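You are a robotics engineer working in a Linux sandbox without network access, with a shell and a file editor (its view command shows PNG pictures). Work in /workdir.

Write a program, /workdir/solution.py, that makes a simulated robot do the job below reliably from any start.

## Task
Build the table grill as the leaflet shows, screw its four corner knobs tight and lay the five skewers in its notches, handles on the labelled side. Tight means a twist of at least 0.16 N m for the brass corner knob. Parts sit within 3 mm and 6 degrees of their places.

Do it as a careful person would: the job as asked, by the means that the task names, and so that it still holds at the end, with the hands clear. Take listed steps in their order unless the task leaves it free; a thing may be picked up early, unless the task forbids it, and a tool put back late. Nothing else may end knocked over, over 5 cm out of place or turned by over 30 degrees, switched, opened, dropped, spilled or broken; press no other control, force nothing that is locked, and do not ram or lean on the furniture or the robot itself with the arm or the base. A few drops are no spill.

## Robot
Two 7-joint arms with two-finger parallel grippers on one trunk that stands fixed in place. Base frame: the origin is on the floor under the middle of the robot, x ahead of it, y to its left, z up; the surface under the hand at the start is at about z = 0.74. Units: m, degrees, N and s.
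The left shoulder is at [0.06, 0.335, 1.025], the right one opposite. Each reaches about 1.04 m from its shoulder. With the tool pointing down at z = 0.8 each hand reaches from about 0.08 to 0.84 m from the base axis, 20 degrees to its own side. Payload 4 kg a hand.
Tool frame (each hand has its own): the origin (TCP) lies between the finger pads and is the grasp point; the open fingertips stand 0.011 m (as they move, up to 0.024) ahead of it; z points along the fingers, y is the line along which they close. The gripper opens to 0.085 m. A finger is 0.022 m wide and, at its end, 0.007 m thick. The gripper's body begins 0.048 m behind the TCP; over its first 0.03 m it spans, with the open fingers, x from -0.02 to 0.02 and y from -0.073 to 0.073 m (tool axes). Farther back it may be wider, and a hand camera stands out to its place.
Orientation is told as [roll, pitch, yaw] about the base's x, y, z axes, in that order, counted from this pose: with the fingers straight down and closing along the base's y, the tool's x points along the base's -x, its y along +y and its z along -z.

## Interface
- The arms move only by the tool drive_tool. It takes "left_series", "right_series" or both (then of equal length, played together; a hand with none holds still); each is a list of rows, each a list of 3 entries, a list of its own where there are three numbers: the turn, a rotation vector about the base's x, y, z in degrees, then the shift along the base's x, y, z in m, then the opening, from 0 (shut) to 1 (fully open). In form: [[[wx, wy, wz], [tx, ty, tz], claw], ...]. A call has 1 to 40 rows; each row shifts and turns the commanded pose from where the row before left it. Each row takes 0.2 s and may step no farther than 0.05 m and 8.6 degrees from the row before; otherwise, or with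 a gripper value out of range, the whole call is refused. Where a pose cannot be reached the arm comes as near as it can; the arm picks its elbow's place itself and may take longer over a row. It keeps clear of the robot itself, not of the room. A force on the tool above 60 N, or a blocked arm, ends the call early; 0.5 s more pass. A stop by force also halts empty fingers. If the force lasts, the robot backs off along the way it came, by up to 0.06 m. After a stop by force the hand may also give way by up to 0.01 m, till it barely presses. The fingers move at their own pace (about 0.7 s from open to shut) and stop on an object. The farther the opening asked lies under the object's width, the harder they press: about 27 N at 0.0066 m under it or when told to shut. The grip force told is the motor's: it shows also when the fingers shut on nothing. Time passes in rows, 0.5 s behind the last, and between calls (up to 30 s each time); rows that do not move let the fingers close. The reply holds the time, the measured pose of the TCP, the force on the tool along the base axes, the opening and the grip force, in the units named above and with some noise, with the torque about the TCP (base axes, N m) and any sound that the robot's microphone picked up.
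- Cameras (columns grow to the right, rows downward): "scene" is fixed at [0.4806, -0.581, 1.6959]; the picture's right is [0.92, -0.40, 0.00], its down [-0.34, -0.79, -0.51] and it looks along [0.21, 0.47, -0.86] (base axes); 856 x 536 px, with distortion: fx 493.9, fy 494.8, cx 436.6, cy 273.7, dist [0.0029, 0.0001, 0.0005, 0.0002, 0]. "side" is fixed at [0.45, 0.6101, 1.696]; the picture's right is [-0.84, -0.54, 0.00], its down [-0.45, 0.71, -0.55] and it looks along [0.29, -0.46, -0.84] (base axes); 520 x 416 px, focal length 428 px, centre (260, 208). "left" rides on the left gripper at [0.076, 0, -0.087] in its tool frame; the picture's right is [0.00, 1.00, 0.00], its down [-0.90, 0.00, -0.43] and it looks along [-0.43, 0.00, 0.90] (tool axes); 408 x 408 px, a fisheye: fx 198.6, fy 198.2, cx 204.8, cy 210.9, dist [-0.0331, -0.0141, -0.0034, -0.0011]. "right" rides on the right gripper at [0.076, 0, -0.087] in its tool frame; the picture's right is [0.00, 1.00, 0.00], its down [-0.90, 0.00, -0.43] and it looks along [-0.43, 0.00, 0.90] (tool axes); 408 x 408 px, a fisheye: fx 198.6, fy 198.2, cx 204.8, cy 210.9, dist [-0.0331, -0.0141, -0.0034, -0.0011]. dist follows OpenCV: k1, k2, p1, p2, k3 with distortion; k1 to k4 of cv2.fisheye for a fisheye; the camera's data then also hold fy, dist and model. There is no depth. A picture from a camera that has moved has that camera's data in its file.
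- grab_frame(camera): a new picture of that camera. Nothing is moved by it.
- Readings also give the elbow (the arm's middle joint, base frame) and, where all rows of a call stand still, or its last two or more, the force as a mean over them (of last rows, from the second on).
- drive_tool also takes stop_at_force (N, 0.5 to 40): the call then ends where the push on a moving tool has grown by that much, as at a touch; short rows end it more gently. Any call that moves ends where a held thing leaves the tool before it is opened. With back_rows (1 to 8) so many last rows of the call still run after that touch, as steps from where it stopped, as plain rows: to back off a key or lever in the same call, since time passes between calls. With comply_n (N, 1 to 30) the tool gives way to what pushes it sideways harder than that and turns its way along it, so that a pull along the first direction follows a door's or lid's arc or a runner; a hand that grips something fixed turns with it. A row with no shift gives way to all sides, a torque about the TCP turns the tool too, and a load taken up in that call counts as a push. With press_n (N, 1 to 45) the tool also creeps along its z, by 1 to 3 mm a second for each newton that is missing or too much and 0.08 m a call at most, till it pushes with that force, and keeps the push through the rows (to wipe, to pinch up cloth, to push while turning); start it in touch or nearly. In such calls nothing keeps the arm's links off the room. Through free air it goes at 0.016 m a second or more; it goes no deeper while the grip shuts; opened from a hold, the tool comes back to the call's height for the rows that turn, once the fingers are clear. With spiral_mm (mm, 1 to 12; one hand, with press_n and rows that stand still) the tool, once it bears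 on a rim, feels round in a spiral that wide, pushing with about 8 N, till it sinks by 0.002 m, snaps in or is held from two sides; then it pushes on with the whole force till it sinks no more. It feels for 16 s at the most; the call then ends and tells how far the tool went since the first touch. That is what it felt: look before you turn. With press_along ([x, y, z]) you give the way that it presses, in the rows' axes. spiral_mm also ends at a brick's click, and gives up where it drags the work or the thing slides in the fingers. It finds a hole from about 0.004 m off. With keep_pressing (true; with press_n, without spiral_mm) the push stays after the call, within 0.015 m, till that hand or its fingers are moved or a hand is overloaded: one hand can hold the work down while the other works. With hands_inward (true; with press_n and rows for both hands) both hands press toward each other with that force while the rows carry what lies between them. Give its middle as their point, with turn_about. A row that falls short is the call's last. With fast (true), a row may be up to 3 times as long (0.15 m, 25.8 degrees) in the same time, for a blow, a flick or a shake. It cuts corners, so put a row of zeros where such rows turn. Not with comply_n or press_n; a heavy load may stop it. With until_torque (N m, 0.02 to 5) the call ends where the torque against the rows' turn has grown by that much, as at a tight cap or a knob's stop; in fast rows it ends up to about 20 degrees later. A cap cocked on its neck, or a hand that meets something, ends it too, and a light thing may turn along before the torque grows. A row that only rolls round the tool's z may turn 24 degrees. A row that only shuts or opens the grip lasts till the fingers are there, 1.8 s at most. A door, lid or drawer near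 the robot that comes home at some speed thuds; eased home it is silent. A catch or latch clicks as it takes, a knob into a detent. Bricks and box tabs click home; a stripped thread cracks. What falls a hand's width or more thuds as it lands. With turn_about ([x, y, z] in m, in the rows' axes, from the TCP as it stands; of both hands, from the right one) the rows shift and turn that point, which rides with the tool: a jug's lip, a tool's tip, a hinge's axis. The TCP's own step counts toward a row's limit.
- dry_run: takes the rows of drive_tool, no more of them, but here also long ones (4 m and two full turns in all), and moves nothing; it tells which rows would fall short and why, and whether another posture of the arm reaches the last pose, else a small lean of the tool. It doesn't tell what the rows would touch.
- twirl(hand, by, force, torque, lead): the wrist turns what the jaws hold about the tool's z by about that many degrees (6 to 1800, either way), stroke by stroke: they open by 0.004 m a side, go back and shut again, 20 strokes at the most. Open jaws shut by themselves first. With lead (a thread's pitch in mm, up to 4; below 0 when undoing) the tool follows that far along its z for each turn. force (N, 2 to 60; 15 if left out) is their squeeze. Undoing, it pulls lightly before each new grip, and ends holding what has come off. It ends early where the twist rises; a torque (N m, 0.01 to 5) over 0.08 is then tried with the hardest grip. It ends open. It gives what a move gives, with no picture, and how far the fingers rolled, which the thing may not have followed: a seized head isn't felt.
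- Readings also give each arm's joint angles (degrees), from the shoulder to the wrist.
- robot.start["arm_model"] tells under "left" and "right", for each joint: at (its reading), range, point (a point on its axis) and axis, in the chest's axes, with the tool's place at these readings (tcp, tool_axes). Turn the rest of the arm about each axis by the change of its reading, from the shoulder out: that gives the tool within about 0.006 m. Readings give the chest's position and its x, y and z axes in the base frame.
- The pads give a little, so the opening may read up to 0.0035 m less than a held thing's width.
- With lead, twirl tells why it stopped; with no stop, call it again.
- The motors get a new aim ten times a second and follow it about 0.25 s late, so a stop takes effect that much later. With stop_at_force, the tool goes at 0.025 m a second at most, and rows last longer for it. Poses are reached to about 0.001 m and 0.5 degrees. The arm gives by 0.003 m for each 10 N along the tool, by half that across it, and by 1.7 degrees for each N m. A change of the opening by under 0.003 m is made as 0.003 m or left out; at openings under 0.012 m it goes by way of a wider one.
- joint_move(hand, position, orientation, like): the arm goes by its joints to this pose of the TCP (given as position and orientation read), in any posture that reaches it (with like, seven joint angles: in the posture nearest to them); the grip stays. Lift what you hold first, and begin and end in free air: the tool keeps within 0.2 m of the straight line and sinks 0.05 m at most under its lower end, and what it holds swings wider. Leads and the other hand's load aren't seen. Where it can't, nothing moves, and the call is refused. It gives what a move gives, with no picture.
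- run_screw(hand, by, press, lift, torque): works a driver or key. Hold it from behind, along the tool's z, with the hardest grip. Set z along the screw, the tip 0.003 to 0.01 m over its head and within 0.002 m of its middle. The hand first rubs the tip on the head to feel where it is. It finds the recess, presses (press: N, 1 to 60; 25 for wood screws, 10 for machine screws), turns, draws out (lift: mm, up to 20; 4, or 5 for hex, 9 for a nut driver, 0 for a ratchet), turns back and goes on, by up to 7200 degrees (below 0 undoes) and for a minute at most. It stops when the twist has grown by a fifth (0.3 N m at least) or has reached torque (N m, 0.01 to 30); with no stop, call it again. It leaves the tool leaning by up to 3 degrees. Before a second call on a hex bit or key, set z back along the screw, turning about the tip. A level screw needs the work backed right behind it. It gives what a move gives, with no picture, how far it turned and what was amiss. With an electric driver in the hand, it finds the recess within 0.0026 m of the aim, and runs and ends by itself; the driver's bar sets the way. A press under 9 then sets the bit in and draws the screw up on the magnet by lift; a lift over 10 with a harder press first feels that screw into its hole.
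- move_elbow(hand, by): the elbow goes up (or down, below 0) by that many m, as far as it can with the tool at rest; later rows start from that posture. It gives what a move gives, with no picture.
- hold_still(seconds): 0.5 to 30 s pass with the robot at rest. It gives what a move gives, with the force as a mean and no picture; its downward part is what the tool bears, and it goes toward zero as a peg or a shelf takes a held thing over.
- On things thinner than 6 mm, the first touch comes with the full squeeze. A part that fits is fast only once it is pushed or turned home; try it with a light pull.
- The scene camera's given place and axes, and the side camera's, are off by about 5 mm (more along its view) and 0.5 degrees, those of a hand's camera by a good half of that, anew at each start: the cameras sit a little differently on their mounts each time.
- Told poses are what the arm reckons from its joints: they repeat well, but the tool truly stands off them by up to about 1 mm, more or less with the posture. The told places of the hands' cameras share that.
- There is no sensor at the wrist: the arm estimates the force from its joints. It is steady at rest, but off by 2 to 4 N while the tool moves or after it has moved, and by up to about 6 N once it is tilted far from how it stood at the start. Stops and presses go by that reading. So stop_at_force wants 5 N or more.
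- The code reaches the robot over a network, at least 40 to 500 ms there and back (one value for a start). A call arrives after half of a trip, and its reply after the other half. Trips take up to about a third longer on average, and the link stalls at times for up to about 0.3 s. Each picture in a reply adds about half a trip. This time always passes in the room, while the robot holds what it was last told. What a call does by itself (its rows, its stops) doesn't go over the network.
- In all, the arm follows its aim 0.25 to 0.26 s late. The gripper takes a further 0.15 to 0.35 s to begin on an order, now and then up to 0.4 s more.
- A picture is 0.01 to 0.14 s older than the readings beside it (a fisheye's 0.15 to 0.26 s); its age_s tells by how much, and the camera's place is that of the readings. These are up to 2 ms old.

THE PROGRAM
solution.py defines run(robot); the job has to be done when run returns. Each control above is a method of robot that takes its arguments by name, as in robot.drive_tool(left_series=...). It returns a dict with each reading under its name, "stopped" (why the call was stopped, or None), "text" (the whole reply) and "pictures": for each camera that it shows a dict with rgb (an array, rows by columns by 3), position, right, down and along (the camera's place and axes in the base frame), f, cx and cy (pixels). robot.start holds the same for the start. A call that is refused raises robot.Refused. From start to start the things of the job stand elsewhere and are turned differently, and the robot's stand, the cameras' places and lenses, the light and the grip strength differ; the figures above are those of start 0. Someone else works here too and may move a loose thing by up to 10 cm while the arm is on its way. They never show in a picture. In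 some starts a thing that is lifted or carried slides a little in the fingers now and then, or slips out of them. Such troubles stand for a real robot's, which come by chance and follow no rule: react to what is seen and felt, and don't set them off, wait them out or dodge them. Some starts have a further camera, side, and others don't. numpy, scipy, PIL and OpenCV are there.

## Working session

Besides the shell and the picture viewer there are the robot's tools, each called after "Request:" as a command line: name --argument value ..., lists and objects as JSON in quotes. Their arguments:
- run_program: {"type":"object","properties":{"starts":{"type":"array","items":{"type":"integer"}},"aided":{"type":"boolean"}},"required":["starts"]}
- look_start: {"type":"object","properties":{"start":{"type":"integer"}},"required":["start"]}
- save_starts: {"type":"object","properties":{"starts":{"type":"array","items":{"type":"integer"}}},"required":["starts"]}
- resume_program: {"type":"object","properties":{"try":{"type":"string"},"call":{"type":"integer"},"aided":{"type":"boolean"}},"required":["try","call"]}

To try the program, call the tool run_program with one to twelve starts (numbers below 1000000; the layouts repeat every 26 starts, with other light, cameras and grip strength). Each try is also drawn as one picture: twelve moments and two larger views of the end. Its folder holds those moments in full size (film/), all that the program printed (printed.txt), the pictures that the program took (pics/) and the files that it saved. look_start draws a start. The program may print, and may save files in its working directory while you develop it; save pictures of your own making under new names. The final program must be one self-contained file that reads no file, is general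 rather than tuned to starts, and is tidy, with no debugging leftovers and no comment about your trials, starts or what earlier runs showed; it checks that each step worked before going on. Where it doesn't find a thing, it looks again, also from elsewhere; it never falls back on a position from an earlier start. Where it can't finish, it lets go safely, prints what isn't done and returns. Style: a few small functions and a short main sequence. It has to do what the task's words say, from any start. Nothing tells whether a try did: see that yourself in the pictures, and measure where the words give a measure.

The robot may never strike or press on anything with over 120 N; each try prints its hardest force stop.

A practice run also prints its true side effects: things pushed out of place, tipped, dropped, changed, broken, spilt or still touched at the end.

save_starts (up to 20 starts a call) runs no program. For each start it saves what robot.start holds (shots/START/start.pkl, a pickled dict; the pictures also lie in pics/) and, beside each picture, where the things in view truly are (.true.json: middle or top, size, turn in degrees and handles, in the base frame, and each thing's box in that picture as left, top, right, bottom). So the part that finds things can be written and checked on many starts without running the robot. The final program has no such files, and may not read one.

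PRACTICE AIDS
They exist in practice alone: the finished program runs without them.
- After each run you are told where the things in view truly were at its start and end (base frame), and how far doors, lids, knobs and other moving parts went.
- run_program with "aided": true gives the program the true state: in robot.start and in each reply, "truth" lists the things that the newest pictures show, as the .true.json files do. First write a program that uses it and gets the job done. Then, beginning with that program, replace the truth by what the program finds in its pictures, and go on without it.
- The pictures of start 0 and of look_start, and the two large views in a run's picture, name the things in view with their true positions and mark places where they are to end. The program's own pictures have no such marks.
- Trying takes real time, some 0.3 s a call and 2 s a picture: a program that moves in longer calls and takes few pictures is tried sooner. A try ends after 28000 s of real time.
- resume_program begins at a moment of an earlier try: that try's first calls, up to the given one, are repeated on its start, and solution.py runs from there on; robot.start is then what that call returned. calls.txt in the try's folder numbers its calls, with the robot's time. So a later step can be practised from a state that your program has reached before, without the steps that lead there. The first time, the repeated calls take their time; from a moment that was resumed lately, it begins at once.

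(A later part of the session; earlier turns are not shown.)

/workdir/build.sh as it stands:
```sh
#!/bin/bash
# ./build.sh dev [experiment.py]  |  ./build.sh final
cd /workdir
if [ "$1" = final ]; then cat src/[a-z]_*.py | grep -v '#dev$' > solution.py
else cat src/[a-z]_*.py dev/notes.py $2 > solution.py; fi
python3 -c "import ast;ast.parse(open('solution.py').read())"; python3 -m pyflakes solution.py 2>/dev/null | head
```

```bash
cd /workdir; ./build.sh final; python3 tmp/lint.py; grep -n "note(\|judge(\|keep_picture\|#dev\|truth\|open(" solution.py; wc solution.py; cp solution.py tmp/final_a.py; rm -rf bak_src30; cp -r src bak_src30; cat src/c_vision.py
```

```text
undefined []
never used ['run']
attrs never read set()
unused in lookalikes {'upset'}
max line 146 over 130: 19 over 120: 59
  2038  13171 103529 solution.py


# ---------------------------------------------------------------- seeing

class View:
    """A picture of a hand's fisheye, with the layers of evidence that models are fitted to."""

    def __init__(self, picture, arm, others):
        self.rgb, self.arm = picture["rgb"], arm
        axes = np.transpose([picture["right"], picture["down"], picture["along"]])
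        self.told = Pose(picture["position"], turn(rotvec(axes)))
        self.focal, self.centre = vec(picture["f"], picture["fy"]), vec(picture["cx"], picture["cy"])
        self.lens = [*picture["dist"][::-1], 1]
        self.size, self.correction, self.cache = len(self.rgb), Pose(), None
        self.open = np.zeros(self.rgb.shape[:2], np.uint8)
        cv2.circle(self.open, self.centre.astype(int).tolist(), int(0.975 * picture["f"]), 1, -1)
        own = finger_balls(arm.gap)
        self.blank(self.open, self.told @ MOUNT.inv() @ own[:, :3], own[:, 3] * 1.3 + 0.001)
        self.blank(self.open, others[:, :3], others[:, 3] * 1.2)

    @property
    def camera(self):
        return self.correction @ (self.told + self.arm.bias) @ self.arm.eye

    def pixels(self, q):
        """Where points that are given in the camera's frame show."""
        r = np.sqrt(q[..., 0] ** 2 + q[..., 1] ** 2) + 1e-9
        theta = np.minimum(np.arctan2(r, q[..., 2]), 1.5)
        return q[..., :2] * (theta * np.polyval(self.lens, theta * theta) / r)[..., None] * self.focal + self.centre

    def project(self, points):
        return self.pixels(self.camera.inv() @ points)

    def index(self, pixels):
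        whole = np.clip(pixels + 0.5, 0, self.size - 1).astype(int)
        return whole[..., 1] * self.size + whole[..., 0]

    def sees(self, points):
        return self.open.take(self.index(self.project(points))) > 0

    def blank(self, layer, centres, radii):
        q = self.camera.inv() @ centres
        for pixel, radius, depth in zip(self.pixels(q), self.focal[0] * radii / norm(q), unit(q)[:, 2]):
            if depth > 0.1:
                cv2.circle(layer, pixel.round().astype(int).tolist(), int(radius + 1), 0, -1)

    @property
    def layers(self):
        """For each colour how well the pixels have it, then how dark they are and which way their edges run."""
        if self.cache is None:
            rgb = cv2.GaussianBlur(self.rgb / self.arm.white, None, 0.6).astype(np.float32)
            scale = rgb.max(2) + 0.05
            features = np.dstack([(rgb[..., 0] - rgb[..., 1]) / scale, (rgb[..., 1] - rgb[..., 2]) / scale, rgb.mean(2)])
            odds = np.array([(1 + (((features - mean) / spread) ** 2).sum(2) / 8) ** -5 for mean, spread in COLOURS.values()])
            slopes = cv2.Sobel(np.log(rgb + 0.1), -1, 1, 0) + 1j * cv2.Sobel(np.log(rgb + 0.1), -1, 0, 1)
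            edge = (slopes ** 2).mean(2) / ((np.abs(slopes) ** 2).mean(2) + 0.08)
            odds /= odds.sum(0)
            stack = [*(1.7 * odds - 0.7), 1.7 * (odds[LAYER["wood"]] + odds[LAYER["handle"]]) - 0.7]
            stack += [0.7 - 1.7 * odds[LAYER["red"]], np.clip(2 - 4 * features[..., 2], -1, 1)]
            stack += [cv2.GaussianBlur(-part, None, 1.0) for part in (edge.real, edge.imag)] + [self.open]
            self.cache = (np.array(stack) * self.open * 127).astype(np.int8)
        return self.cache

    def unexplained(self, colour, things):
        """The layers, blank where these things may show that colour."""
        free = self.open.copy()
        for thing in things:
            if colour in (thing.kind.colour, *thing.kind.mimics):
                self.blank(free, thing.pose @ thing.kind.cover[:, :3], thing.kind.cover[:, 3])
        return self.layers * free.view(np.int8)

    def patches(self, patches, poses, layers):
        """For each pose and patch: how large it shows, how well it has its colour, and whether it is in the picture."""
        poses = self.camera.inv() @ poses
        q = poses @ (patches[:, :3] * MM)
        at = self.index(self.pixels(q))
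        facing = np.maximum(-dot(unit(q), patches[:, 3:6] @ np.swapaxes(poses.R, -1, -2)), 0)
        facing *= dot(q, q).reshape(-1, len(patches)).mean(0) / dot(q, q)
        return facing / 127, layers.take(at + patches[:, 6].astype(int) * self.size ** 2), layers[LAYER["open"]].take(at)

    def agreement(self, kind, poses, layers, screens=None):
        """For each pose, how many square millimetres of the picture speak for it, and the most that could."""
        def in_sight(points):
            return 1 if screens is None else ~screens.hide(poses @ points, self.camera.p)

        facing, coloured, shown = self.patches(kind.patches, poses, layers)
        facing *= in_sight(kind.patches[:, :3] * MM)
        score, full, seen = dot(facing, coloured), dot(facing, shown), self.camera.inv() @ poses
        if kind.line_width:
            pixels = self.pixels(seen @ kind.line_points)
            way = unit(self.pixels(seen @ (kind.line_points + 1e-4 * kind.line_steps)) - pixels)
            at, length = self.index(pixels), kind.line_width * norm(kind.line_steps) * in_sight(kind.line_points + MM * Z)
            runs = (layers[LAYER["along"]].take(at) * (way[..., 0] ** 2 - way[..., 1] ** 2)
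                    + layers[LAYER["askew"]].take(at) * 2 * way[..., 0] * way[..., 1])
            score, full = score + runs @ length / 127, full + 0.6 * layers[LAYER["open"]].take(at) @ length / 127
        return score, full


class Edges:
    """A model's edge points in one view: how a twist moves them across themselves, and the picture's slope there."""
    steps = np.arange(-10, 10.01, 0.25)

    def __init__(self, view, kind, pose, solids, seat=Pose()):
        points, a, b = np.moveaxis(kind.edges, 1, 0)
        eye = (pose @ seat).inv() @ view.camera.p
        faces_a, faces_b = dot(eye - points, a) > 0, dot(eye - points, b) > 0
        keep = view.sees(pose @ seat @ points) & ((faces_a != faces_b) | (faces_a & (dot(a, b) < 0.7) & (not kind.outline_only)))
        keep[keep] = ~kind.edge_solids.hide(points[keep], eye)
        keep[keep] = ~solids.hide(pose @ seat @ points[keep], view.camera.p)
        points, way = seat @ points[keep], unit(np.cross(a, b)[keep]) @ seat.R.T
        pixels = view.project(pose @ points)
        along = unit(view.project(pose @ (points + 1e-4 * way)) - pixels)
        across = along[:, ::-1] * (1, -1)
        lines = pixels[:, None] + self.steps[:, None] * across[:, None]
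        image = (view.rgb / view.arm.white) @ kind.channel
        profile = sum(map_coordinates(image, (lines + k * along[:, None]).T[::-1], order=1).T for k in (-1, 0, 1)) / 3
        self.slope = np.pad(np.abs(profile[:, 6:] - profile[:, :-6]), ((0, 0), (3, 3)))
        per_mm = np.stack([dot(view.project(pose @ (points + 1e-5 * e)) - pixels, across) * 100 for e in np.eye(3)], 1)
        self.moves = np.hstack([per_mm, np.cross(points, per_mm) * np.radians(1) / MM])
        self.sway = -twists_about(pose.inv() @ view.camera).T

    def fit(self, twists):
        """How much slope lies under the edges after each of these twists."""
        every = np.arange(0, len(self.slope), 1 + len(self.slope) // 300)
        at = np.clip((twists @ self.moves[every].T - self.steps[0]) * 4 + 0.5, 0, len(self.steps) - 1).astype(int)
        return np.sqrt(np.minimum(self.slope[every], 0.3))[np.arange(len(every)), at].sum(-1)

    def match(self, twist):
        """For each point, the way to the edge that is nearest after a twist, and how much that edge counts."""
        before, peak, after = self.slope[:, :-2], self.slope[:, 1:-1], self.slope[:, 2:]
        miss = self.steps[1:-1] - (self.moves @ twist)[:, None]
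        merit = (peak > after) * (peak >= before) * np.sqrt(peak) * np.exp(-miss ** 2 / 2)
        best = np.arange(len(merit)), merit.argmax(1)
        offset = self.steps[best[1] + 1] + (0.125 * (before - after) / (before + after - 2 * peak - 1e-9))[best].clip(-0.2, 0.2)
        return offset, np.minimum(peak[best] / 0.12, 1) ** 2 * np.maximum(1 - (miss[best] / 1.6) ** 2, 0) ** 2

    def pull(self, twist, wobble):
        """Normal equations for the twist onto the nearest edges, weakened by what the arm's reckoning may be off by."""
        offset, weight = self.match(twist)
        H, b, A = self.moves.T * weight @ self.moves, self.moves.T @ (weight * offset), self.sway * wobble
        soften = np.linalg.inv(np.eye(6) + H @ A @ A.T)
        return soften @ H, soften @ b


WOBBLE = vec(0.4, 0.4, 0.4, 0.08, 0.08, 0.08)


def consensus(edges, scatter):
    """The twist that puts most edge points on edges, by a search that narrows down on its best samples."""
    random = np.random.default_rng(0)
    best, whiten = np.zeros((1, 6)), np.linalg.inv(scatter)
    for _ in range(8):
        samples = np.vstack([best, best[random.integers(len(best), size=400)] + random.normal(size=(400, len(scatter))) @ scatter])
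        merit = sum(e.fit(samples) for e in edges) * (1 - 0.002 * norm(samples @ whiten) ** 2)
        best = samples[np.argsort(-merit)[:12]]
        scatter = (best - best.mean(0)) * 0.2
    return best[0]


def fit_edges(kind, pose, views, solids, spread, wobble=WOBBLE, about=Pose(), fitted=()):
    """The pose near the given one at which the edges match, with those of the parts that are fitted to it."""
    start, scatter = pose, (spread[:, None] + 0.01) * twists_about(about)
    stiffness = np.linalg.inv(scatter.T @ scatter)
    for scale in (1, 0.3):
        edges = [Edges(view, kind, pose, solids) for view in views]
        edges += [Edges(view, part.kind, pose, screens, part.seat) for view in views for part, screens in fitted]
        twist = consensus(edges, scatter * scale)
        for _ in range(4):
            H, b = map(sum, zip(*[e.pull(twist, wobble) for e in edges]))
            twist = np.linalg.solve(H + stiffness, b + stiffness @ pose.twist_to(start))
        pose = pose.nudged(twist)
    return pose


def edge_share(kind, pose, views, solids):
    """How many of a model's edge points lie on edges in the pictures; it tends to a middling share where few show."""
    weights = np.concatenate([Edges(view, kind, pose, solids).match(np.zeros(6))[1] for view in views])
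    return (weights.sum() + 4) / (len(weights) + 10)


def calibrate(arm, pose, views, solids):
    """Finds how an arm's camera sits on its mount, and gives the pan's pose as that arm reckons it."""
    stiffness = np.diag(vec(9, 9, 0.5, 0.05, 0.05, 3, 3, 3, 3, 0.3, 0.3, 0.3) ** -2)
    for scale in (4, 1.5, 0.5):
        prior = stiffness @ np.concatenate([pose.twist_to(levelled(pose)), arm.eye.twist_to(Pose())])
        edges = [Edges(view, PAN, pose, solids) for view in views]
        links = [np.hstack([np.eye(6), e.sway]) for e in edges]
        twists = [consensus([e], scale * np.diag((1, 1, 1, 0.1, 0.1, 0.25))) for e in edges]
        for _ in range(4):
            pulls = [e.pull(twist, WOBBLE) for e, twist in zip(edges, twists)]
            H, b = sum(A.T @ p[0] @ A for A, p in zip(links, pulls)), sum(A.T @ p[1] for A, p in zip(links, pulls))
            change = np.linalg.solve(H + stiffness, b + prior)
            twists = [A @ change for A in links]
        pose, arm.eye = pose.nudged(change[:6]), arm.eye.nudged(change[6:])
    return pose


def levelled(pose):
    return Pose((*pose.p[:2], TABLE), turn(Z, np.degrees(np.arctan2(pose.x[1], pose.x[0]))))


def table_colour(views):
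    points = grid(np.arange(0.55, 1, 0.02), np.arange(-0.5, 0.5, 0.02), [TABLE])
    rgb = np.vstack([v.rgb.reshape(-1, 3)[v.index(v.project(points[v.sees(points)]))] for v in views]) + 1.0
    tint = np.log(rgb / rgb.mean(1, keepdims=True))
    return np.median(rgb[norm(tint - np.median(tint, axis=0)) < 0.06], axis=0)


def label_contrasts(pan, views):
    """For each view that shows the pan's near side, how much lighter that is where a label would be than beside it."""
    strip, contrasts = grid([-68], range(-115, 116, 10), (26, 28, 30)), []
    points, middle = pan @ (strip * MM), np.abs(strip[:, 1]) < 80
    for view in views:
        shown = view.sees(points) & (unit(points - view.camera.p) @ pan.x > 0.2)
        grey = view.rgb.mean(2).take(view.index(view.project(points))) + 1
        if min((shown & middle).sum(), (shown & ~middle).sum()) > 5:
            contrasts.append(np.median(grey[shown & middle]) / np.median(grey[shown & ~middle]))
    return contrasts


LIKELY, SURE = 0.5, 0.85     # merits


class Evidence:
    """Some views in which one kind of thing is looked for, leaving out what other things account for."""

    def __init__(self, kind, views, others):
        self.kind, self.views, self.solids = kind, views, solids_of(others)
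        self.layers = {view: view.unexplained(kind.colour, others) for view in views}
        self.rivals = solids_of([thing for thing in others if thing.kind is kind])

    def focus(self, point, count=5):
        """Keeps to the nearest of the views that show a point."""
        points = point + np.vstack([np.eye(2, 3), -np.eye(2, 3)]) * self.kind.spot_size * MM / 2
        hidden = {v: (~v.sees(points) | self.solids.hide(points, v.camera.p)).mean() for v in self.layers}
        ranked = sorted(hidden, key=lambda v: norm(v.camera.p - point) + hidden[v] / 2)
        self.views = ([v for v in ranked if hidden[v] < 0.7] or ranked)[:count]
        return self

    def tally(self, poses, screens=None):
        return map(sum, zip(*[view.agreement(self.kind, poses, self.layers[view], screens) for view in self.views]))

    def scores(self, poses):
        score, full = self.tally(poses)
        height = (poses @ self.kind.corners)[..., 2].min(-1) - TABLE
        unlikely = 30 * np.maximum(-height, 0) + 8 * np.clip(height, 0, 0.003) + np.clip(height, 0, 0.08)
        return score - self.kind.loose * unlikely * full

    def share(self, pose, unseen=0.0):
        """How much of what could speak for a pose does so; it tends to a given value where little is to be seen."""
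        (score, full), vague = self.tally(pose, self.solids), 0.1 * len(self.views) * self.kind.mean_size
        return (score + unseen * vague) / (full + vague)

    def merit(self, pose, unseen=0.0):
        """How well edges and colours bear out a pose: about 1 for a thing that is there, under a half for none."""
        if self.kind is PAN:
            return 2 * self.share(pose)
        return edge_share(self.kind, pose, self.views, self.solids) + 0.5 * self.share(pose, unseen)

    def credit(self, pose):
        """The merit of a pose, less what speaks against it: floating in the air, or having the place of another."""
        if self.rivals.distances(pose @ self.kind.spot).min() < 0:
            return 0.0
        gap = 0 if self.kind is PAN else self.solids.gaps(pose, self.kind.hull).min(initial=1)
        return self.focus(pose @ self.kind.spot).merit(pose) - 30 * max(gap - 0.006, 0)

    def best_twin(self, pose):
        """Of the poses that have one outline, the one that bears the marks in their places and rests on something."""
        kind, merits = self.kind, []
        if len(kind.twins) == 1:
            return pose
        for twin in pose @ kind.twins:
            points, solids = twin @ (kind.marks[:, :3] * MM), Solids.join([self.solids, kind.edge_solids.at(twin)])
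            merit = 0
            for view in self.views:
                facing, coloured, _ = view.patches(kind.marks, twin, view.layers)
                merit += (facing * coloured) @ ~solids.hide(points, view.camera.p) / norm(kind.marks[:, 3:6]).sum()
            gap = self.solids.distances(points).min()
            hovers = np.clip(gap, 0.003, 0.013) * (kind is END_WALL and abs(twin.z[2]) < 0.95)
            merits.append(merit + 100 * min(gap + 0.004, 0) - 40 * hovers + 0.1 * twin.z[2])
        return pose @ kind.twins[np.argmax(merits)]

    def refit(self, expected, spread, about, wobble=WOBBLE, others=()):
        """The best of the fits that begin at an expected pose, at where the colours lead from it, and at others."""
        seeds = [(expected, 0), (self.climb(expected[None], spread, about=about), 0.04), *others]
        fits = [fit_edges(self.kind, seed, self.views, self.solids, spread + 0.3 * (spread > 0), wobble, about) for seed, _ in seeds]
        merits = [self.merit(fit) - handicap for fit, (_, handicap) in zip(fits, seeds)]
        if others: note(2, 'merits', self.kind.name, np.argmax(merits), ' '.join('%.2f' % m for m in merits[:4] + [max(merits)]))  #dev
        return fits[np.argmax(merits)]

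    def sharpened(self, pose, upset, scale=0.5, guesses=()):
        """A roughly known pose made precise and turned the right way round; upset tells that the thing may have tumbled."""
        kind = self.kind
        return self.best_twin(self.refit(pose, scale * kind.spread, Pose(kind.spot), others=[*kind.lookalikes(pose, upset), *guesses]))

    def follow(self, seeds, spread=None, rounds=16):
        """A pose that the colours lead to from some seeds, set right by the edges."""
        kind, pose = self.kind, self.climb(seeds, spread, rounds)
        return pose if kind is PAN else fit_edges(kind, pose, self.views, self.solids, kind.spread / 2, about=Pose(kind.spot))

    def blobs(self, places, count):
        """The free points of a level grid, at the kind's heights, where most views show its colour."""
        kind, step = self.kind, norm(places[0, 1] - places[0, 0])
        points = np.array([places + Z * height * MM for height in kind.heights])
        votes = voters = 0
        for view, layers in self.layers.items():
            at, weight = view.index(view.project(points)), (0.35 / norm(points - view.camera.p)) ** 3
            votes, voters = votes + weight * layers[LAYER[kind.colour]].take(at), voters + weight * layers[LAYER["open"]].take(at)
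        share = np.array([cv2.GaussianBlur(level, None, kind.spot_size * MM / step / 3) for level in votes / (voters + 127)])
        found = []
        while len(found) < count and share.max() > -0.3:
            point = points.reshape(-1, 3)[share.argmax()]
            share[norm((points - point)[..., :2]) < 0.012 + kind.spot_size * MM / 2] = -1
            if self.solids.distances(point).min(initial=0) > -0.01:
                found.append(point)
        return found

    def climb(self, seeds, spread=None, rounds=16, about=None):
        """A random search from the best of some seeds, by twists along the axes of a frame on the thing."""
        random, about = np.random.default_rng(0), Pose(self.kind.spot) if about is None else about
        poses, scores = seeds, self.scores(seeds)
        for i in range(rounds):
            best = poses[np.argsort(-scores)[:max(1, 8 - i)]] @ about
            twists = random.normal(size=(len(best), 160 // len(best), 6)) * 0.85 ** i
            twists *= (random.random(twists.shape) < 0.6) * (np.arange(twists.shape[1]) > 0)[:, None]
            samples = best[:, None].nudged(twists * (self.kind.spread if spread is None else spread)) @ about.inv()
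            scores = self.scores(samples)
            poses, scores = samples[np.arange(len(best)), scores.argmax(1)], scores.max(1)
        return poses[0]

    def search(self, blob):
        """The best pose of the kind around a blob."""
        kind = self.kind
        self.focus(blob)
        turns = Pose.join([spun(Z, kind.yaws) @ tilt for tilt in kind.tilts])
        shifts = [0 * X] if kind.spot_size < 30 else grid((-0.02, 0, 0.02), (-0.02, 0, 0.02), [0])
        return self.follow(Pose.join([turns @ Pose(-kind.spot) + blob + shift for shift in shifts]))


class Thing:
    def __init__(self, kind, pose):
        self.kind, self.pose = kind, pose
        self.seat = None     # the place in the grill that it has taken
        self.tries = 0       # how often it has been gone for

    @property
    def middle(self):
        return self.pose @ self.kind.spot

    @property
    def solids(self):
        return self.kind.solids.at(self.pose)


def solids_of(things):
    return Solids.join([Solids(Pose([-Z]), np.zeros((1, 3)))] + [thing.solids for thing in things])


def level_grid(frame, xs, ys, step=0.005):
    xs, ys = np.arange(*xs, step), np.arange(*ys, step)
    return (frame @ grid(xs, ys, [0])).reshape(len(xs), len(ys), 3)


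def discover(kind, views, known, places, count, guesses=(), upset=False):
    """Up to so many new things of a kind, the clearest first; guesses are poses that are tried before all others."""
    evidence, found, tried = Evidence(kind, views, known), [], []
    poses = [evidence.focus(pose @ kind.spot).follow(pose[None], 0.2 * kind.spread, 8) for pose in guesses]
    while len(found) < count:
        credits = [evidence.credit(pose) for pose in poses]
        if max(credits, default=0) < SURE:
            blobs = [b for b in evidence.blobs(places, count - len(found) + 2) if all(norm(b - old) > 0.01 for old in tried)]
            tried, poses = tried + blobs, poses + [evidence.search(blob) for blob in blobs]
            credits = [evidence.credit(pose) for pose in poses]
        note(2, kind.name, ' '.join('%.2f' % c for c in np.sort(credits)[::-1][:7]))  #dev
        if max(credits, default=0) < LIKELY:
            break
        best = poses.pop(np.argmax(credits))
        found.append(Thing(kind, best if kind is PAN else evidence.focus(best @ kind.spot).sharpened(best, upset)))
        evidence = Evidence(kind, views, known + found)
    return found
```

Request:
run_program --starts '[100,101,102,103,104,108,109,112,113,116,117,121]'

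```text
start 100: the program ran to its end; ended at 1872 s after 808 calls; force stops 0; side effects: none; picture: runs/030_start100/film.png
truly, at the start (base frame, m): notched grill wall middle [0.67, 0.245, 0.778], turned 0.0 degrees; grill end wall middle [0.509, 0.055, 0.747], turned -78.0 degrees; cast charcoal grate middle [0.596, 0.429, 0.754], turned 63.0 degrees; notched grill wall middle [0.67, 0.297, 0.778], turned 0.0 degrees; grill end wall middle [0.552, -0.075, 0.761], turned 156.0 degrees; cast charcoal grate middle [0.87, 0.443, 0.754], turned 92.0 degrees; dark-handled skewer middle [0.7, -0.177, 0.76], turned -90.0 degrees; dark-handled skewer middle [0.756, -0.146, 0.745], turned 88.0 degrees; dark-handled skewer middle [0.724, -0.436, 0.745], turned -64.0 degrees; dark-handled skewer middle [0.7, -0.309, 0.76], turned -90.0 degrees; dark-handled skewer middle [0.773, -0.242, 0.76], turned 95.0 degrees; brass corner knob middle [0.599, 0.017, 0.752], turned 21.0 degrees; brass corner knob middle [0.819, 0.002, 0.752], turned 81.0 degrees; brass corner knob middle [0.53, -0.316, 0.752], turned 5.0 degrees; brass corner knob middle [0.538, -0.169, 0.752], turned -115.0 degrees; table grill pan middle [0.705, 0.035, 0.801], turned -90.0 degrees
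truly, at the end (base frame, m): notched grill wall middle [0.64, 0.035, 0.815], turned -90.0 degrees; grill end wall middle [0.706, 0.179, 0.815], turned -180.0 degrees; cast charcoal grate middle [0.705, -0.026, 0.788], turned 90.0 degrees; notched grill wall middle [0.77, 0.035, 0.815], turned -90.0 degrees; grill end wall middle [0.705, -0.109, 0.815], turned 0.0 degrees; cast charcoal grate middle [0.705, 0.096, 0.788], turned 90.0 degrees; dark-handled skewer middle [0.684, 0.08, 0.842], turned -90.0 degrees; dark-handled skewer middle [0.684, -0.009, 0.842], turned -90.0 degrees; dark-handled skewer middle [0.684, 0.035, 0.842], turned -90.0 degrees; dark-handled skewer middle [0.684, 0.123, 0.842], turned -90.0 degrees; dark-handled skewer middle [0.683, -0.053, 0.842], turned -90.0 degrees; brass corner knob middle [0.77, 0.165, 0.862], turned -19.0 degrees; brass corner knob middle [0.77, -0.095, 0.862], turned 97.0 degrees; brass corner knob middle [0.64, -0.095, 0.862], turned -95.0 degrees; brass corner knob middle [0.64, 0.165, 0.862], turned -153.0 degrees
While fitting long wall 1: the fingers met something on the way to the long wall.
The grill is built, its knobs are tight and the skewers lie in it.

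start 101: the program ran to its end; ended at 1850 s after 825 calls; force stops 0; side effects: none; picture: runs/030_start101/film.png
truly, at the start (base frame, m): notched grill wall middle [0.67, 0.245, 0.778], turned 0.0 degrees; grill end wall middle [0.547, 0.143, 0.761], turned -13.0 degrees; cast charcoal grate middle [0.557, 0.499, 0.754], turned -36.0 degrees; notched grill wall middle [0.67, 0.297, 0.778], turned 0.0 degrees; grill end wall middle [0.507, 0.009, 0.747], turned -98.0 degrees; cast charcoal grate middle [0.753, 0.436, 0.754], turned 176.0 degrees; dark-handled skewer middle [0.7, -0.177, 0.76], turned -90.0 degrees; dark-handled skewer middle [0.7, -0.221, 0.76], turned -90.0 degrees; dark-handled skewer middle [0.7, -0.265, 0.76], turned -90.0 degrees; dark-handled skewer middle [0.692, -0.398, 0.745], turned -94.0 degrees; dark-handled skewer middle [0.655, -0.126, 0.745], turned 89.0 degrees; brass corner knob middle [0.523, -0.3, 0.752], turned -95.0 degrees; brass corner knob middle [0.523, -0.252, 0.752], turned -63.0 degrees; brass corner knob middle [0.676, -0.502, 0.752], turned -20.0 degrees; brass corner knob middle [0.53, -0.189, 0.752], turned 165.0 degrees; table grill pan middle [0.705, 0.035, 0.801], turned -90.0 degrees
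truly, at the end (base frame, m): notched grill wall middle [0.77, 0.035, 0.815], turned -90.0 degrees; grill end wall middle [0.706, 0.179, 0.815], turned -180.0 degrees; cast charcoal grate middle [0.704, 0.095, 0.788], turned -90.0 degrees; notched grill wall middle [0.639, 0.035, 0.815], turned -90.0 degrees; grill end wall middle [0.706, -0.109, 0.815], turned 0.0 degrees; cast charcoal grate middle [0.705, -0.027, 0.788], turned 90.0 degrees; dark-handled skewer middle [0.684, 0.035, 0.842], turned -90.0 degrees; dark-handled skewer middle [0.685, 0.123, 0.842], turned -90.0 degrees; dark-handled skewer middle [0.686, 0.079, 0.842], turned -90.0 degrees; dark-handled skewer middle [0.684, -0.009, 0.842], turned -90.0 degrees; dark-handled skewer middle [0.683, -0.053, 0.842], turned -90.0 degrees; brass corner knob middle [0.77, 0.165, 0.862], turned -55.0 degrees; brass corner knob middle [0.64, 0.165, 0.862], turned -103.0 degrees; brass corner knob middle [0.64, -0.095, 0.862], turned 100.0 degrees; brass corner knob middle [0.77, -0.095, 0.862], turned -115.0 degrees
While fitting grate 2: the grate has slipped from the hand.
While fitting end wall 2: the end wall is not where it was.
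The grill is built, its knobs are tight and the skewers lie in it.

start 102: the program ran to its end; ended at 2056 s after 902 calls; force stops 0; side effects: none; picture: runs/030_start102/film.png
truly, at the start (base frame, m): notched grill wall middle [0.72, 0.195, 0.778], turned 0.0 degrees; grill end wall middle [0.537, 0.042, 0.747], turned -104.0 degrees; cast charcoal grate middle [0.648, 0.372, 0.754], turned -74.0 degrees; notched grill wall middle [0.72, 0.247, 0.778], turned 0.0 degrees; grill end wall middle [0.654, -0.037, 0.747], turned 93.0 degrees; cast charcoal grate middle [0.837, 0.346, 0.754], turned -175.0 degrees; dark-handled skewer middle [0.75, -0.227, 0.76], turned -90.0 degrees; dark-handled skewer middle [0.701, -0.176, 0.745], turned -88.0 degrees; dark-handled skewer middle [0.75, -0.315, 0.76], turned -90.0 degrees; dark-handled skewer middle [0.75, -0.359, 0.76], turned -90.0 degrees; dark-handled skewer middle [0.749, -0.501, 0.745], turned -51.0 degrees; brass corner knob middle [0.58, -0.27, 0.752], turned -95.0 degrees; brass corner knob middle [0.548, -0.075, 0.752], turned 55.0 degrees; brass corner knob middle [0.589, -0.374, 0.752], turned 135.0 degrees; brass corner knob middle [0.59, -0.427, 0.752], turned -136.0 degrees; table grill pan middle [0.755, -0.015, 0.801], turned -90.0 degrees
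truly, at the end (base frame, m): notched grill wall middle [0.815, -0.021, 0.815], turned 89.0 degrees; grill end wall middle [0.748, -0.163, 0.815], turned -1.0 degrees; cast charcoal grate middle [0.75, -0.081, 0.788], turned -91.0 degrees; notched grill wall middle [0.685, -0.018, 0.815], turned -91.0 degrees; grill end wall middle [0.753, 0.125, 0.815], turned 179.0 degrees; cast charcoal grate middle [0.752, 0.041, 0.788], turned 89.0 degrees; dark-handled skewer middle [0.729, -0.018, 0.842], turned -91.0 degrees; dark-handled skewer middle [0.728, -0.107, 0.842], turned -91.0 degrees; dark-handled skewer middle [0.73, 0.07, 0.842], turned -91.0 degrees; dark-handled skewer middle [0.73, 0.025, 0.842], turned -91.0 degrees; dark-handled skewer middle [0.728, -0.063, 0.842], turned -91.0 degrees; brass corner knob middle [0.813, -0.15, 0.862], turned -176.0 degrees; brass corner knob middle [0.817, 0.11, 0.862], turned -6.0 degrees; brass corner knob middle [0.687, 0.112, 0.862], turned 119.0 degrees; brass corner knob middle [0.683, -0.148, 0.862], turned -13.0 degrees
The grill is built, its knobs are tight and the skewers lie in it.

start 103: the program ran to its end; ended at 1819 s after 785 calls; force stops 0; side effects: none; picture: runs/030_start103/film.png
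truly, at the start (base frame, m): notched grill wall middle [0.67, 0.345, 0.778], turned 0.0 degrees; grill end wall middle [0.561, 0.201, 0.751], turned 90.0 degrees; cast charcoal grate middle [0.56, 0.522, 0.754], turned -61.0 degrees; notched grill wall middle [0.67, 0.397, 0.778], turned 0.0 degrees; grill end wall middle [0.541, 0.055, 0.778], turned -90.0 degrees; cast charcoal grate middle [0.823, 0.537, 0.754], turned 113.0 degrees; dark-handled skewer middle [0.726, -0.049, 0.745], turned -89.0 degrees; dark-handled skewer middle [0.7, -0.121, 0.76], turned -90.0 degrees; dark-handled skewer middle [0.7, -0.165, 0.76], turned -90.0 degrees; dark-handled skewer middle [0.7, -0.209, 0.76], turned -90.0 degrees; dark-handled skewer middle [0.7, -0.253, 0.76], turned -90.0 degrees; brass corner knob middle [0.618, -0.287, 0.752], turned 83.0 degrees; brass corner knob middle [0.793, -0.355, 0.752], turned -21.0 degrees; brass corner knob middle [0.717, -0.365, 0.752], turned 63.0 degrees; brass corner knob middle [0.542, -0.284, 0.752], turned 34.0 degrees; table grill pan middle [0.705, 0.135, 0.801], turned -90.0 degrees
truly, at the end (base frame, m): notched grill wall middle [0.77, 0.134, 0.815], turned -90.0 degrees; grill end wall middle [0.706, 0.278, 0.815], turned -180.0 degrees; cast charcoal grate middle [0.705, 0.074, 0.788], turned -90.0 degrees; notched grill wall middle [0.64, 0.135, 0.815], turned -90.0 degrees; grill end wall middle [0.705, -0.009, 0.815], turned 0.0 degrees; cast charcoal grate middle [0.705, 0.195, 0.788], turned 90.0 degrees; dark-handled skewer middle [0.683, 0.047, 0.842], turned -90.0 degrees; dark-handled skewer middle [0.685, 0.222, 0.842], turned -90.0 degrees; dark-handled skewer middle [0.685, 0.179, 0.842], turned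 -90.0 degrees; dark-handled skewer middle [0.685, 0.134, 0.842], turned -90.0 degrees; dark-handled skewer middle [0.684, 0.09, 0.842], turned -90.0 degrees; brass corner knob middle [0.77, 0.005, 0.862], turned 24.0 degrees; brass corner knob middle [0.64, 0.005, 0.862], turned 20.0 degrees; brass corner knob middle [0.64, 0.265, 0.862], turned -156.0 degrees; brass corner knob middle [0.77, 0.265, 0.862], turned 58.0 degrees
The grill is built, its knobs are tight and the skewers lie in it.

start 104: the program ran to its end; ended at 1680 s after 767 calls; force stops 0; side effects: none; picture: runs/030_start104/film.png
truly, at the start (base frame, m): notched grill wall middle [0.67, 0.245, 0.778], turned 0.0 degrees; grill end wall middle [0.562, 0.093, 0.761], turned -115.0 degrees; cast charcoal grate middle [0.62, 0.429, 0.754], turned 28.0 degrees; notched grill wall middle [0.67, 0.297, 0.778], turned 0.0 degrees; grill end wall middle [0.546, -0.06, 0.761], turned 114.0 degrees; cast charcoal grate middle [0.928, 0.384, 0.754], turned 109.0 degrees; dark-handled skewer middle [0.7, -0.177, 0.76], turned -90.0 degrees; dark-handled skewer middle [0.7, -0.221, 0.76], turned -90.0 degrees; dark-handled skewer middle [0.7, -0.265, 0.76], turned -90.0 degrees; dark-handled skewer middle [0.7, -0.309, 0.76], turned -90.0 degrees; dark-handled skewer middle [0.656, -0.418, 0.745], turned -70.0 degrees; brass corner knob middle [0.492, -0.363, 0.752], turned -129.0 degrees; brass corner knob middle [0.54, -0.207, 0.752], turned -166.0 degrees; brass corner knob middle [0.877, -0.113, 0.752], turned -56.0 degrees; brass corner knob middle [0.542, -0.335, 0.752], turned -87.0 degrees; table grill pan middle [0.705, 0.035, 0.801], turned -90.0 degrees
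truly, at the end (base frame, m): notched grill wall middle [0.769, 0.034, 0.815], turned -90.0 degrees; grill end wall middle [0.706, 0.179, 0.815], turned 180.0 degrees; cast charcoal grate middle [0.704, -0.027, 0.788], turned 90.0 degrees; notched grill wall middle [0.64, 0.035, 0.815], turned -90.0 degrees; grill end wall middle [0.705, -0.109, 0.815], turned 0.0 degrees; cast charcoal grate middle [0.706, 0.096, 0.788], turned 90.0 degrees; dark-handled skewer middle [0.684, -0.009, 0.842], turned -90.0 degrees; dark-handled skewer middle [0.683, 0.122, 0.842], turned -90.0 degrees; dark-handled skewer middle [0.684, 0.079, 0.842], turned -90.0 degrees; dark-handled skewer middle [0.684, 0.035, 0.842], turned -90.0 degrees; dark-handled skewer middle [0.683, -0.053, 0.842], turned -90.0 degrees; brass corner knob middle [0.64, -0.095, 0.862], turned 156.0 degrees; brass corner knob middle [0.77, 0.165, 0.862], turned -179.0 degrees; brass corner knob middle [0.77, -0.095, 0.862], turned -29.0 degrees; brass corner knob middle [0.64, 0.165, 0.862], turned -101.0 degrees
The grill is built, its knobs are tight and the skewers lie in it.

start 108: the program ran to its end; ended at 1743 s after 792 calls; force stops 0; side effects: none; picture: runs/030_start108/film.png
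truly, at the start (base frame, m): notched grill wall middle [0.67, 0.245, 0.778], turned 0.0 degrees; grill end wall middle [0.552, 0.082, 0.761], turned 142.0 degrees; cast charcoal grate middle [0.583, 0.407, 0.754], turned 95.0 degrees; notched grill wall middle [0.67, 0.297, 0.778], turned 0.0 degrees; grill end wall middle [0.541, -0.045, 0.778], turned -90.0 degrees; cast charcoal grate middle [0.921, 0.434, 0.754], turned -91.0 degrees; dark-handled skewer middle [0.7, -0.177, 0.76], turned -90.0 degrees; dark-handled skewer middle [0.7, -0.221, 0.76], turned -90.0 degrees; dark-handled skewer middle [0.7, -0.265, 0.76], turned -90.0 degrees; dark-handled skewer middle [0.7, -0.309, 0.76], turned -90.0 degrees; dark-handled skewer middle [0.7, -0.353, 0.76], turned -90.0 degrees; brass corner knob middle [0.737, -0.129, 0.752], turned 79.0 degrees; brass corner knob middle [0.878, -0.29, 0.752], turned -9.0 degrees; brass corner knob middle [0.649, -0.406, 0.752], turned 110.0 degrees; brass corner knob middle [0.536, -0.257, 0.752], turned 6.0 degrees; table grill pan middle [0.705, 0.035, 0.801], turned -90.0 degrees
truly, at the end (base frame, m): notched grill wall middle [0.769, 0.035, 0.815], turned -90.0 degrees; grill end wall middle [0.704, 0.178, 0.815], turned 180.0 degrees; cast charcoal grate middle [0.705, -0.026, 0.788], turned 90.0 degrees; notched grill wall middle [0.64, 0.035, 0.815], turned -90.0 degrees; grill end wall middle [0.705, -0.109, 0.815], turned 0.0 degrees; cast charcoal grate middle [0.705, 0.096, 0.788], turned -90.0 degrees; dark-handled skewer middle [0.684, -0.053, 0.842], turned -90.0 degrees; dark-handled skewer middle [0.683, 0.123, 0.842], turned -90.0 degrees; dark-handled skewer middle [0.684, 0.079, 0.842], turned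 -90.0 degrees; dark-handled skewer middle [0.683, 0.035, 0.842], turned -91.0 degrees; dark-handled skewer middle [0.684, -0.009, 0.842], turned -90.0 degrees; brass corner knob middle [0.77, 0.164, 0.862], turned 38.0 degrees; brass corner knob middle [0.639, -0.095, 0.862], turned 71.0 degrees; brass corner knob middle [0.769, -0.096, 0.862], turned 53.0 degrees; brass corner knob middle [0.64, 0.165, 0.862], turned -14.0 degrees
The grill is built, its knobs are tight and the skewers lie in it.

start 109: the program ran to its end; ended at 1686 s after 770 calls; force stops 0; side effects: none; picture: runs/030_start109/film.png
truly, at the start (base frame, m): notched grill wall middle [0.672, 0.245, 0.778], turned 0.0 degrees; grill end wall middle [0.514, 0.269, 0.747], turned 88.0 degrees; cast charcoal grate middle [0.647, 0.43, 0.754], turned -66.0 degrees; notched grill wall middle [0.67, 0.297, 0.778], turned 0.0 degrees; grill end wall middle [0.544, 0.052, 0.761], turned 77.0 degrees; cast charcoal grate middle [0.837, 0.453, 0.754], turned -1.0 degrees; dark-handled skewer middle [0.7, -0.177, 0.76], turned -90.0 degrees; dark-handled skewer middle [0.7, -0.221, 0.76], turned -90.0 degrees; dark-handled skewer middle [0.7, -0.265, 0.76], turned -90.0 degrees; dark-handled skewer middle [0.647, -0.425, 0.745], turned -86.0 degrees; dark-handled skewer middle [0.726, -0.337, 0.76], turned 108.0 degrees; brass corner knob middle [0.587, -0.064, 0.752], turned -2.0 degrees; brass corner knob middle [0.519, -0.074, 0.752], turned -13.0 degrees; brass corner knob middle [0.531, -0.129, 0.752], turned 53.0 degrees; brass corner knob middle [0.512, -0.34, 0.752], turned 157.0 degrees; table grill pan middle [0.705, 0.035, 0.801], turned -90.0 degrees
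truly, at the end (base frame, m): notched grill wall middle [0.77, 0.035, 0.815], turned -90.0 degrees; grill end wall middle [0.705, 0.179, 0.815], turned -180.0 degrees; cast charcoal grate middle [0.705, -0.026, 0.788], turned -90.0 degrees; notched grill wall middle [0.64, 0.034, 0.815], turned -90.0 degrees; grill end wall middle [0.706, -0.109, 0.815], turned 0.0 degrees; cast charcoal grate middle [0.705, 0.096, 0.788], turned -90.0 degrees; dark-handled skewer middle [0.683, 0.035, 0.842], turned -89.0 degrees; dark-handled skewer middle [0.683, 0.123, 0.842], turned -89.0 degrees; dark-handled skewer middle [0.685, 0.079, 0.842], turned -90.0 degrees; dark-handled skewer middle [0.684, -0.009, 0.842], turned -90.0 degrees; dark-handled skewer middle [0.684, -0.053, 0.842], turned -90.0 degrees; brass corner knob middle [0.639, 0.165, 0.862], turned -61.0 degrees; brass corner knob middle [0.769, 0.165, 0.862], turned -32.0 degrees; brass corner knob middle [0.77, -0.095, 0.862], turned -47.0 degrees; brass corner knob middle [0.64, -0.095, 0.862], turned 78.0 degrees
The grill is built, its knobs are tight and the skewers lie in it.

start 112: the program ran to its end; ended at 1900 s after 790 calls; force stops 0; side effects: none; picture: runs/030_start112/film.png
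truly, at the start (base frame, m): notched grill wall middle [0.67, 0.245, 0.778], turned 0.0 degrees; grill end wall middle [0.541, 0.115, 0.778], turned -90.0 degrees; cast charcoal grate middle [0.597, 0.444, 0.754], turned 53.0 degrees; notched grill wall middle [0.67, 0.297, 0.778], turned 0.0 degrees; grill end wall middle [0.555, -0.05, 0.761], turned -94.0 degrees; cast charcoal grate middle [0.908, 0.381, 0.754], turned 26.0 degrees; dark-handled skewer middle [0.7, -0.177, 0.76], turned -90.0 degrees; dark-handled skewer middle [0.7, -0.221, 0.76], turned -90.0 degrees; dark-handled skewer middle [0.703, -0.141, 0.745], turned 92.0 degrees; dark-handled skewer middle [0.74, -0.295, 0.76], turned 83.0 degrees; dark-handled skewer middle [0.7, -0.353, 0.76], turned -90.0 degrees; brass corner knob middle [0.511, -0.309, 0.752], turned 21.0 degrees; brass corner knob middle [0.543, -0.15, 0.752], turned -63.0 degrees; brass corner knob middle [0.547, -0.394, 0.752], turned 57.0 degrees; brass corner knob middle [0.685, -0.421, 0.752], turned 48.0 degrees; table grill pan middle [0.705, 0.035, 0.801], turned -90.0 degrees
truly, at the end (base frame, m): notched grill wall middle [0.77, 0.035, 0.815], turned -90.0 degrees; grill end wall middle [0.705, -0.109, 0.815], turned 0.0 degrees; cast charcoal grate middle [0.706, -0.027, 0.788], turned 90.0 degrees; notched grill wall middle [0.64, 0.036, 0.815], turned -90.0 degrees; grill end wall middle [0.705, 0.179, 0.815], turned -180.0 degrees; cast charcoal grate middle [0.704, 0.096, 0.788], turned -90.0 degrees; dark-handled skewer middle [0.683, 0.035, 0.842], turned -90.0 degrees; dark-handled skewer middle [0.684, 0.124, 0.842], turned -90.0 degrees; dark-handled skewer middle [0.684, -0.009, 0.842], turned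 -90.0 degrees; dark-handled skewer middle [0.684, -0.053, 0.842], turned -90.0 degrees; dark-handled skewer middle [0.684, 0.079, 0.842], turned -90.0 degrees; brass corner knob middle [0.64, 0.165, 0.862], turned 21.0 degrees; brass corner knob middle [0.77, 0.165, 0.862], turned -101.0 degrees; brass corner knob middle [0.64, -0.095, 0.862], turned -41.0 degrees; brass corner knob middle [0.77, -0.095, 0.862], turned 149.0 degrees
While fitting grate 2: the grate is not where it was.
The grill is built, its knobs are tight and the skewers lie in it.

start 113: the program ran to its end; ended at 1983 s after 856 calls; force stops 0; side effects: none; picture: runs/030_start113/film.png
truly, at the start (base frame, m): notched grill wall middle [0.67, 0.245, 0.778], turned 0.0 degrees; grill end wall middle [0.541, 0.115, 0.778], turned -90.0 degrees; cast charcoal grate middle [0.549, 0.471, 0.754], turned -169.0 degrees; notched grill wall middle [0.67, 0.297, 0.778], turned 0.0 degrees; grill end wall middle [0.541, -0.045, 0.778], turned -90.0 degrees; cast charcoal grate middle [0.845, 0.469, 0.754], turned 131.0 degrees; dark-handled skewer middle [0.7, -0.177, 0.76], turned -90.0 degrees; dark-handled skewer middle [0.7, -0.221, 0.76], turned -90.0 degrees; dark-handled skewer middle [0.754, -0.134, 0.745], turned -90.0 degrees; dark-handled skewer middle [0.779, -0.301, 0.761], turned -74.0 degrees; dark-handled skewer middle [0.705, -0.433, 0.745], turned -65.0 degrees; brass corner knob middle [0.601, 0.13, 0.752], turned 168.0 degrees; brass corner knob middle [0.509, -0.202, 0.752], turned 27.0 degrees; brass corner knob middle [0.523, -0.345, 0.752], turned -53.0 degrees; brass corner knob middle [0.538, -0.42, 0.752], turned -179.0 degrees; table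 grill pan middle [0.705, 0.035, 0.801], turned -90.0 degrees
truly, at the end (base frame, m): notched grill wall middle [0.77, 0.035, 0.815], turned -90.0 degrees; grill end wall middle [0.704, 0.179, 0.815], turned 180.0 degrees; cast charcoal grate middle [0.705, -0.027, 0.788], turned 90.0 degrees; notched grill wall middle [0.64, 0.035, 0.815], turned -90.0 degrees; grill end wall middle [0.704, -0.109, 0.815], turned 0.0 degrees; cast charcoal grate middle [0.705, 0.095, 0.788], turned 89.0 degrees; dark-handled skewer middle [0.683, 0.08, 0.842], turned -90.0 degrees; dark-handled skewer middle [0.685, 0.124, 0.842], turned -90.0 degrees; dark-handled skewer middle [0.683, -0.053, 0.842], turned -90.0 degrees; dark-handled skewer middle [0.684, 0.035, 0.842], turned -90.0 degrees; dark-handled skewer middle [0.684, -0.009, 0.842], turned -90.0 degrees; brass corner knob middle [0.77, 0.165, 0.862], turned 147.0 degrees; brass corner knob middle [0.769, -0.095, 0.862], turned -81.0 degrees; brass corner knob middle [0.64, 0.165, 0.862], turned -61.0 degrees; brass corner knob middle [0.639, -0.095, 0.862], turned 109.0 degrees
While fitting grate 1: the skewer has slipped from the hand.
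The grill is built, its knobs are tight and the skewers lie in it.

start 116: the program ran to its end; ended at 1857 s after 741 calls; force stops 0; side effects: none; picture: runs/030_start116/film.png
truly, at the start (base frame, m): notched grill wall middle [0.67, 0.245, 0.778], turned 0.0 degrees; grill end wall middle [0.538, 0.141, 0.761], turned 0.0 degrees; cast charcoal grate middle [0.581, 0.393, 0.754], turned -173.0 degrees; notched grill wall middle [0.67, 0.297, 0.778], turned 0.0 degrees; grill end wall middle [0.505, -0.091, 0.747], turned -91.0 degrees; cast charcoal grate middle [0.844, 0.418, 0.754], turned 138.0 degrees; dark-handled skewer middle [0.7, -0.177, 0.76], turned -90.0 degrees; dark-handled skewer middle [0.7, -0.221, 0.76], turned -90.0 degrees; dark-handled skewer middle [0.7, -0.265, 0.76], turned -90.0 degrees; dark-handled skewer middle [0.7, -0.309, 0.76], turned -90.0 degrees; dark-handled skewer middle [0.7, -0.353, 0.76], turned -90.0 degrees; brass corner knob middle [0.613, -0.435, 0.752], turned -96.0 degrees; brass corner knob middle [0.601, -0.022, 0.752], turned -137.0 degrees; brass corner knob middle [0.596, 0.058, 0.752], turned -33.0 degrees; brass corner knob middle [0.695, -0.425, 0.752], turned 168.0 degrees; table grill pan middle [0.705, 0.035, 0.801], turned -90.0 degrees
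truly, at the end (base frame, m): notched grill wall middle [0.769, 0.035, 0.815], turned -90.0 degrees; grill end wall middle [0.704, -0.109, 0.815], turned 0.0 degrees; cast charcoal grate middle [0.705, -0.026, 0.788], turned 90.0 degrees; notched grill wall middle [0.64, 0.034, 0.815], turned -90.0 degrees; grill end wall middle [0.705, 0.179, 0.815], turned 180.0 degrees; cast charcoal grate middle [0.704, 0.096, 0.788], turned 89.0 degrees; dark-handled skewer middle [0.683, -0.053, 0.842], turned -90.0 degrees; dark-handled skewer middle [0.683, 0.123, 0.842], turned -90.0 degrees; dark-handled skewer middle [0.683, 0.079, 0.842], turned -90.0 degrees; dark-handled skewer middle [0.683, 0.035, 0.842], turned -90.0 degrees; dark-handled skewer middle [0.683, -0.009, 0.842], turned -90.0 degrees; brass corner knob middle [0.64, 0.165, 0.862], turned -130.0 degrees; brass corner knob middle [0.77, 0.165, 0.862], turned -156.0 degrees; brass corner knob middle [0.77, -0.095, 0.862], turned 7.0 degrees; brass corner knob middle [0.64, -0.095, 0.862], turned -70.0 degrees
The grill is built, its knobs are tight and the skewers lie in it.

start 117: the program ran to its end; ended at 2075 s after 782 calls; force stops 0; side effects: none; picture: runs/030_start117/film.png
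truly, at the start (base frame, m): notched grill wall middle [0.67, 0.245, 0.778], turned 0.0 degrees; grill end wall middle [0.553, 0.2, 0.747], turned 4.0 degrees; cast charcoal grate middle [0.571, 0.443, 0.754], turned 84.0 degrees; notched grill wall middle [0.67, 0.297, 0.778], turned 0.0 degrees; grill end wall middle [0.541, -0.045, 0.778], turned -90.0 degrees; cast charcoal grate middle [0.878, 0.479, 0.754], turned 86.0 degrees; dark-handled skewer middle [0.754, -0.164, 0.759], turned -105.0 degrees; dark-handled skewer middle [0.748, -0.435, 0.745], turned -106.0 degrees; dark-handled skewer middle [0.7, -0.265, 0.76], turned -90.0 degrees; dark-handled skewer middle [0.7, -0.309, 0.76], turned -90.0 degrees; dark-handled skewer middle [0.7, -0.353, 0.76], turned -90.0 degrees; brass corner knob middle [0.542, -0.263, 0.752], turned 35.0 degrees; brass corner knob middle [0.554, 0.055, 0.752], turned 31.0 degrees; brass corner knob middle [0.506, -0.428, 0.752], turned 134.0 degrees; brass corner knob middle [0.495, -0.101, 0.752], turned -156.0 degrees; table grill pan middle [0.705, 0.035, 0.801], turned -90.0 degrees
truly, at the end (base frame, m): notched grill wall middle [0.77, 0.034, 0.815], turned -90.0 degrees; grill end wall middle [0.706, 0.178, 0.815], turned 180.0 degrees; cast charcoal grate middle [0.704, -0.027, 0.788], turned 90.0 degrees; notched grill wall middle [0.64, 0.035, 0.815], turned -90.0 degrees; grill end wall middle [0.705, -0.109, 0.815], turned 0.0 degrees; cast charcoal grate middle [0.705, 0.095, 0.788], turned 90.0 degrees; dark-handled skewer middle [0.683, -0.054, 0.842], turned -90.0 degrees; dark-handled skewer middle [0.684, -0.009, 0.842], turned -90.0 degrees; dark-handled skewer middle [0.685, 0.123, 0.842], turned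 -90.0 degrees; dark-handled skewer middle [0.684, 0.078, 0.842], turned -90.0 degrees; dark-handled skewer middle [0.684, 0.034, 0.842], turned -90.0 degrees; brass corner knob middle [0.64, 0.165, 0.862], turned 21.0 degrees; brass corner knob middle [0.769, -0.096, 0.862], turned -22.0 degrees; brass corner knob middle [0.639, -0.095, 0.862], turned 58.0 degrees; brass corner knob middle [0.77, 0.164, 0.862], turned 150.0 degrees
While fitting skewer 4: the fingers met something on the way to the skewer.
The grill is built, its knobs are tight and the skewers lie in it.

start 121: the program ran to its end; ended at 1802 s after 825 calls; force stops 0; side effects: none; picture: runs/030_start121/film.png
truly, at the start (base frame, m): notched grill wall middle [0.67, 0.345, 0.778], turned 0.0 degrees; grill end wall middle [0.543, 0.234, 0.761], turned 85.0 degrees; cast charcoal grate middle [0.59, 0.502, 0.754], turned 45.0 degrees; notched grill wall middle [0.67, 0.397, 0.778], turned 0.0 degrees; grill end wall middle [0.555, 0.019, 0.761], turned -124.0 degrees; cast charcoal grate middle [0.833, 0.532, 0.754], turned 100.0 degrees; dark-handled skewer middle [0.7, -0.077, 0.76], turned -90.0 degrees; dark-handled skewer middle [0.7, -0.121, 0.76], turned -90.0 degrees; dark-handled skewer middle [0.7, -0.165, 0.76], turned -90.0 degrees; dark-handled skewer middle [0.7, -0.209, 0.76], turned -90.0 degrees; dark-handled skewer middle [0.7, -0.253, 0.76], turned -90.0 degrees; brass corner knob middle [0.706, -0.027, 0.752], turned -4.0 degrees; brass corner knob middle [0.514, 0.112, 0.752], turned 46.0 degrees; brass corner knob middle [0.634, -0.347, 0.752], turned -56.0 degrees; brass corner knob middle [0.816, 0.077, 0.752], turned -65.0 degrees
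truly, at the end (base frame, m): notched grill wall middle [0.769, 0.135, 0.815], turned -90.0 degrees; grill end wall middle [0.705, 0.279, 0.815], turned -180.0 degrees; cast charcoal grate middle [0.705, 0.074, 0.788], turned 90.0 degrees; notched grill wall middle [0.64, 0.135, 0.815], turned -90.0 degrees; grill end wall middle [0.706, -0.009, 0.815], turned 0.0 degrees; cast charcoal grate middle [0.705, 0.196, 0.788], turned 90.0 degrees; dark-handled skewer middle [0.683, 0.047, 0.842], turned -90.0 degrees; dark-handled skewer middle [0.684, 0.223, 0.842], turned -90.0 degrees; dark-handled skewer middle [0.684, 0.179, 0.842], turned -90.0 degrees; dark-handled skewer middle [0.684, 0.135, 0.842], turned -90.0 degrees; dark-handled skewer middle [0.683, 0.092, 0.842], turned -90.0 degrees; brass corner knob middle [0.64, 0.265, 0.862], turned -16.0 degrees; brass corner knob middle [0.77, 0.265, 0.862], turned -153.0 degrees; brass corner knob middle [0.64, 0.005, 0.862], turned 93.0 degrees; brass corner knob middle [0.77, 0.005, 0.862], turned -7.0 degrees
While fitting knob 4: the knob is not where it was.
The grill is built, its knobs are tight and the skewers lie in it.
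```

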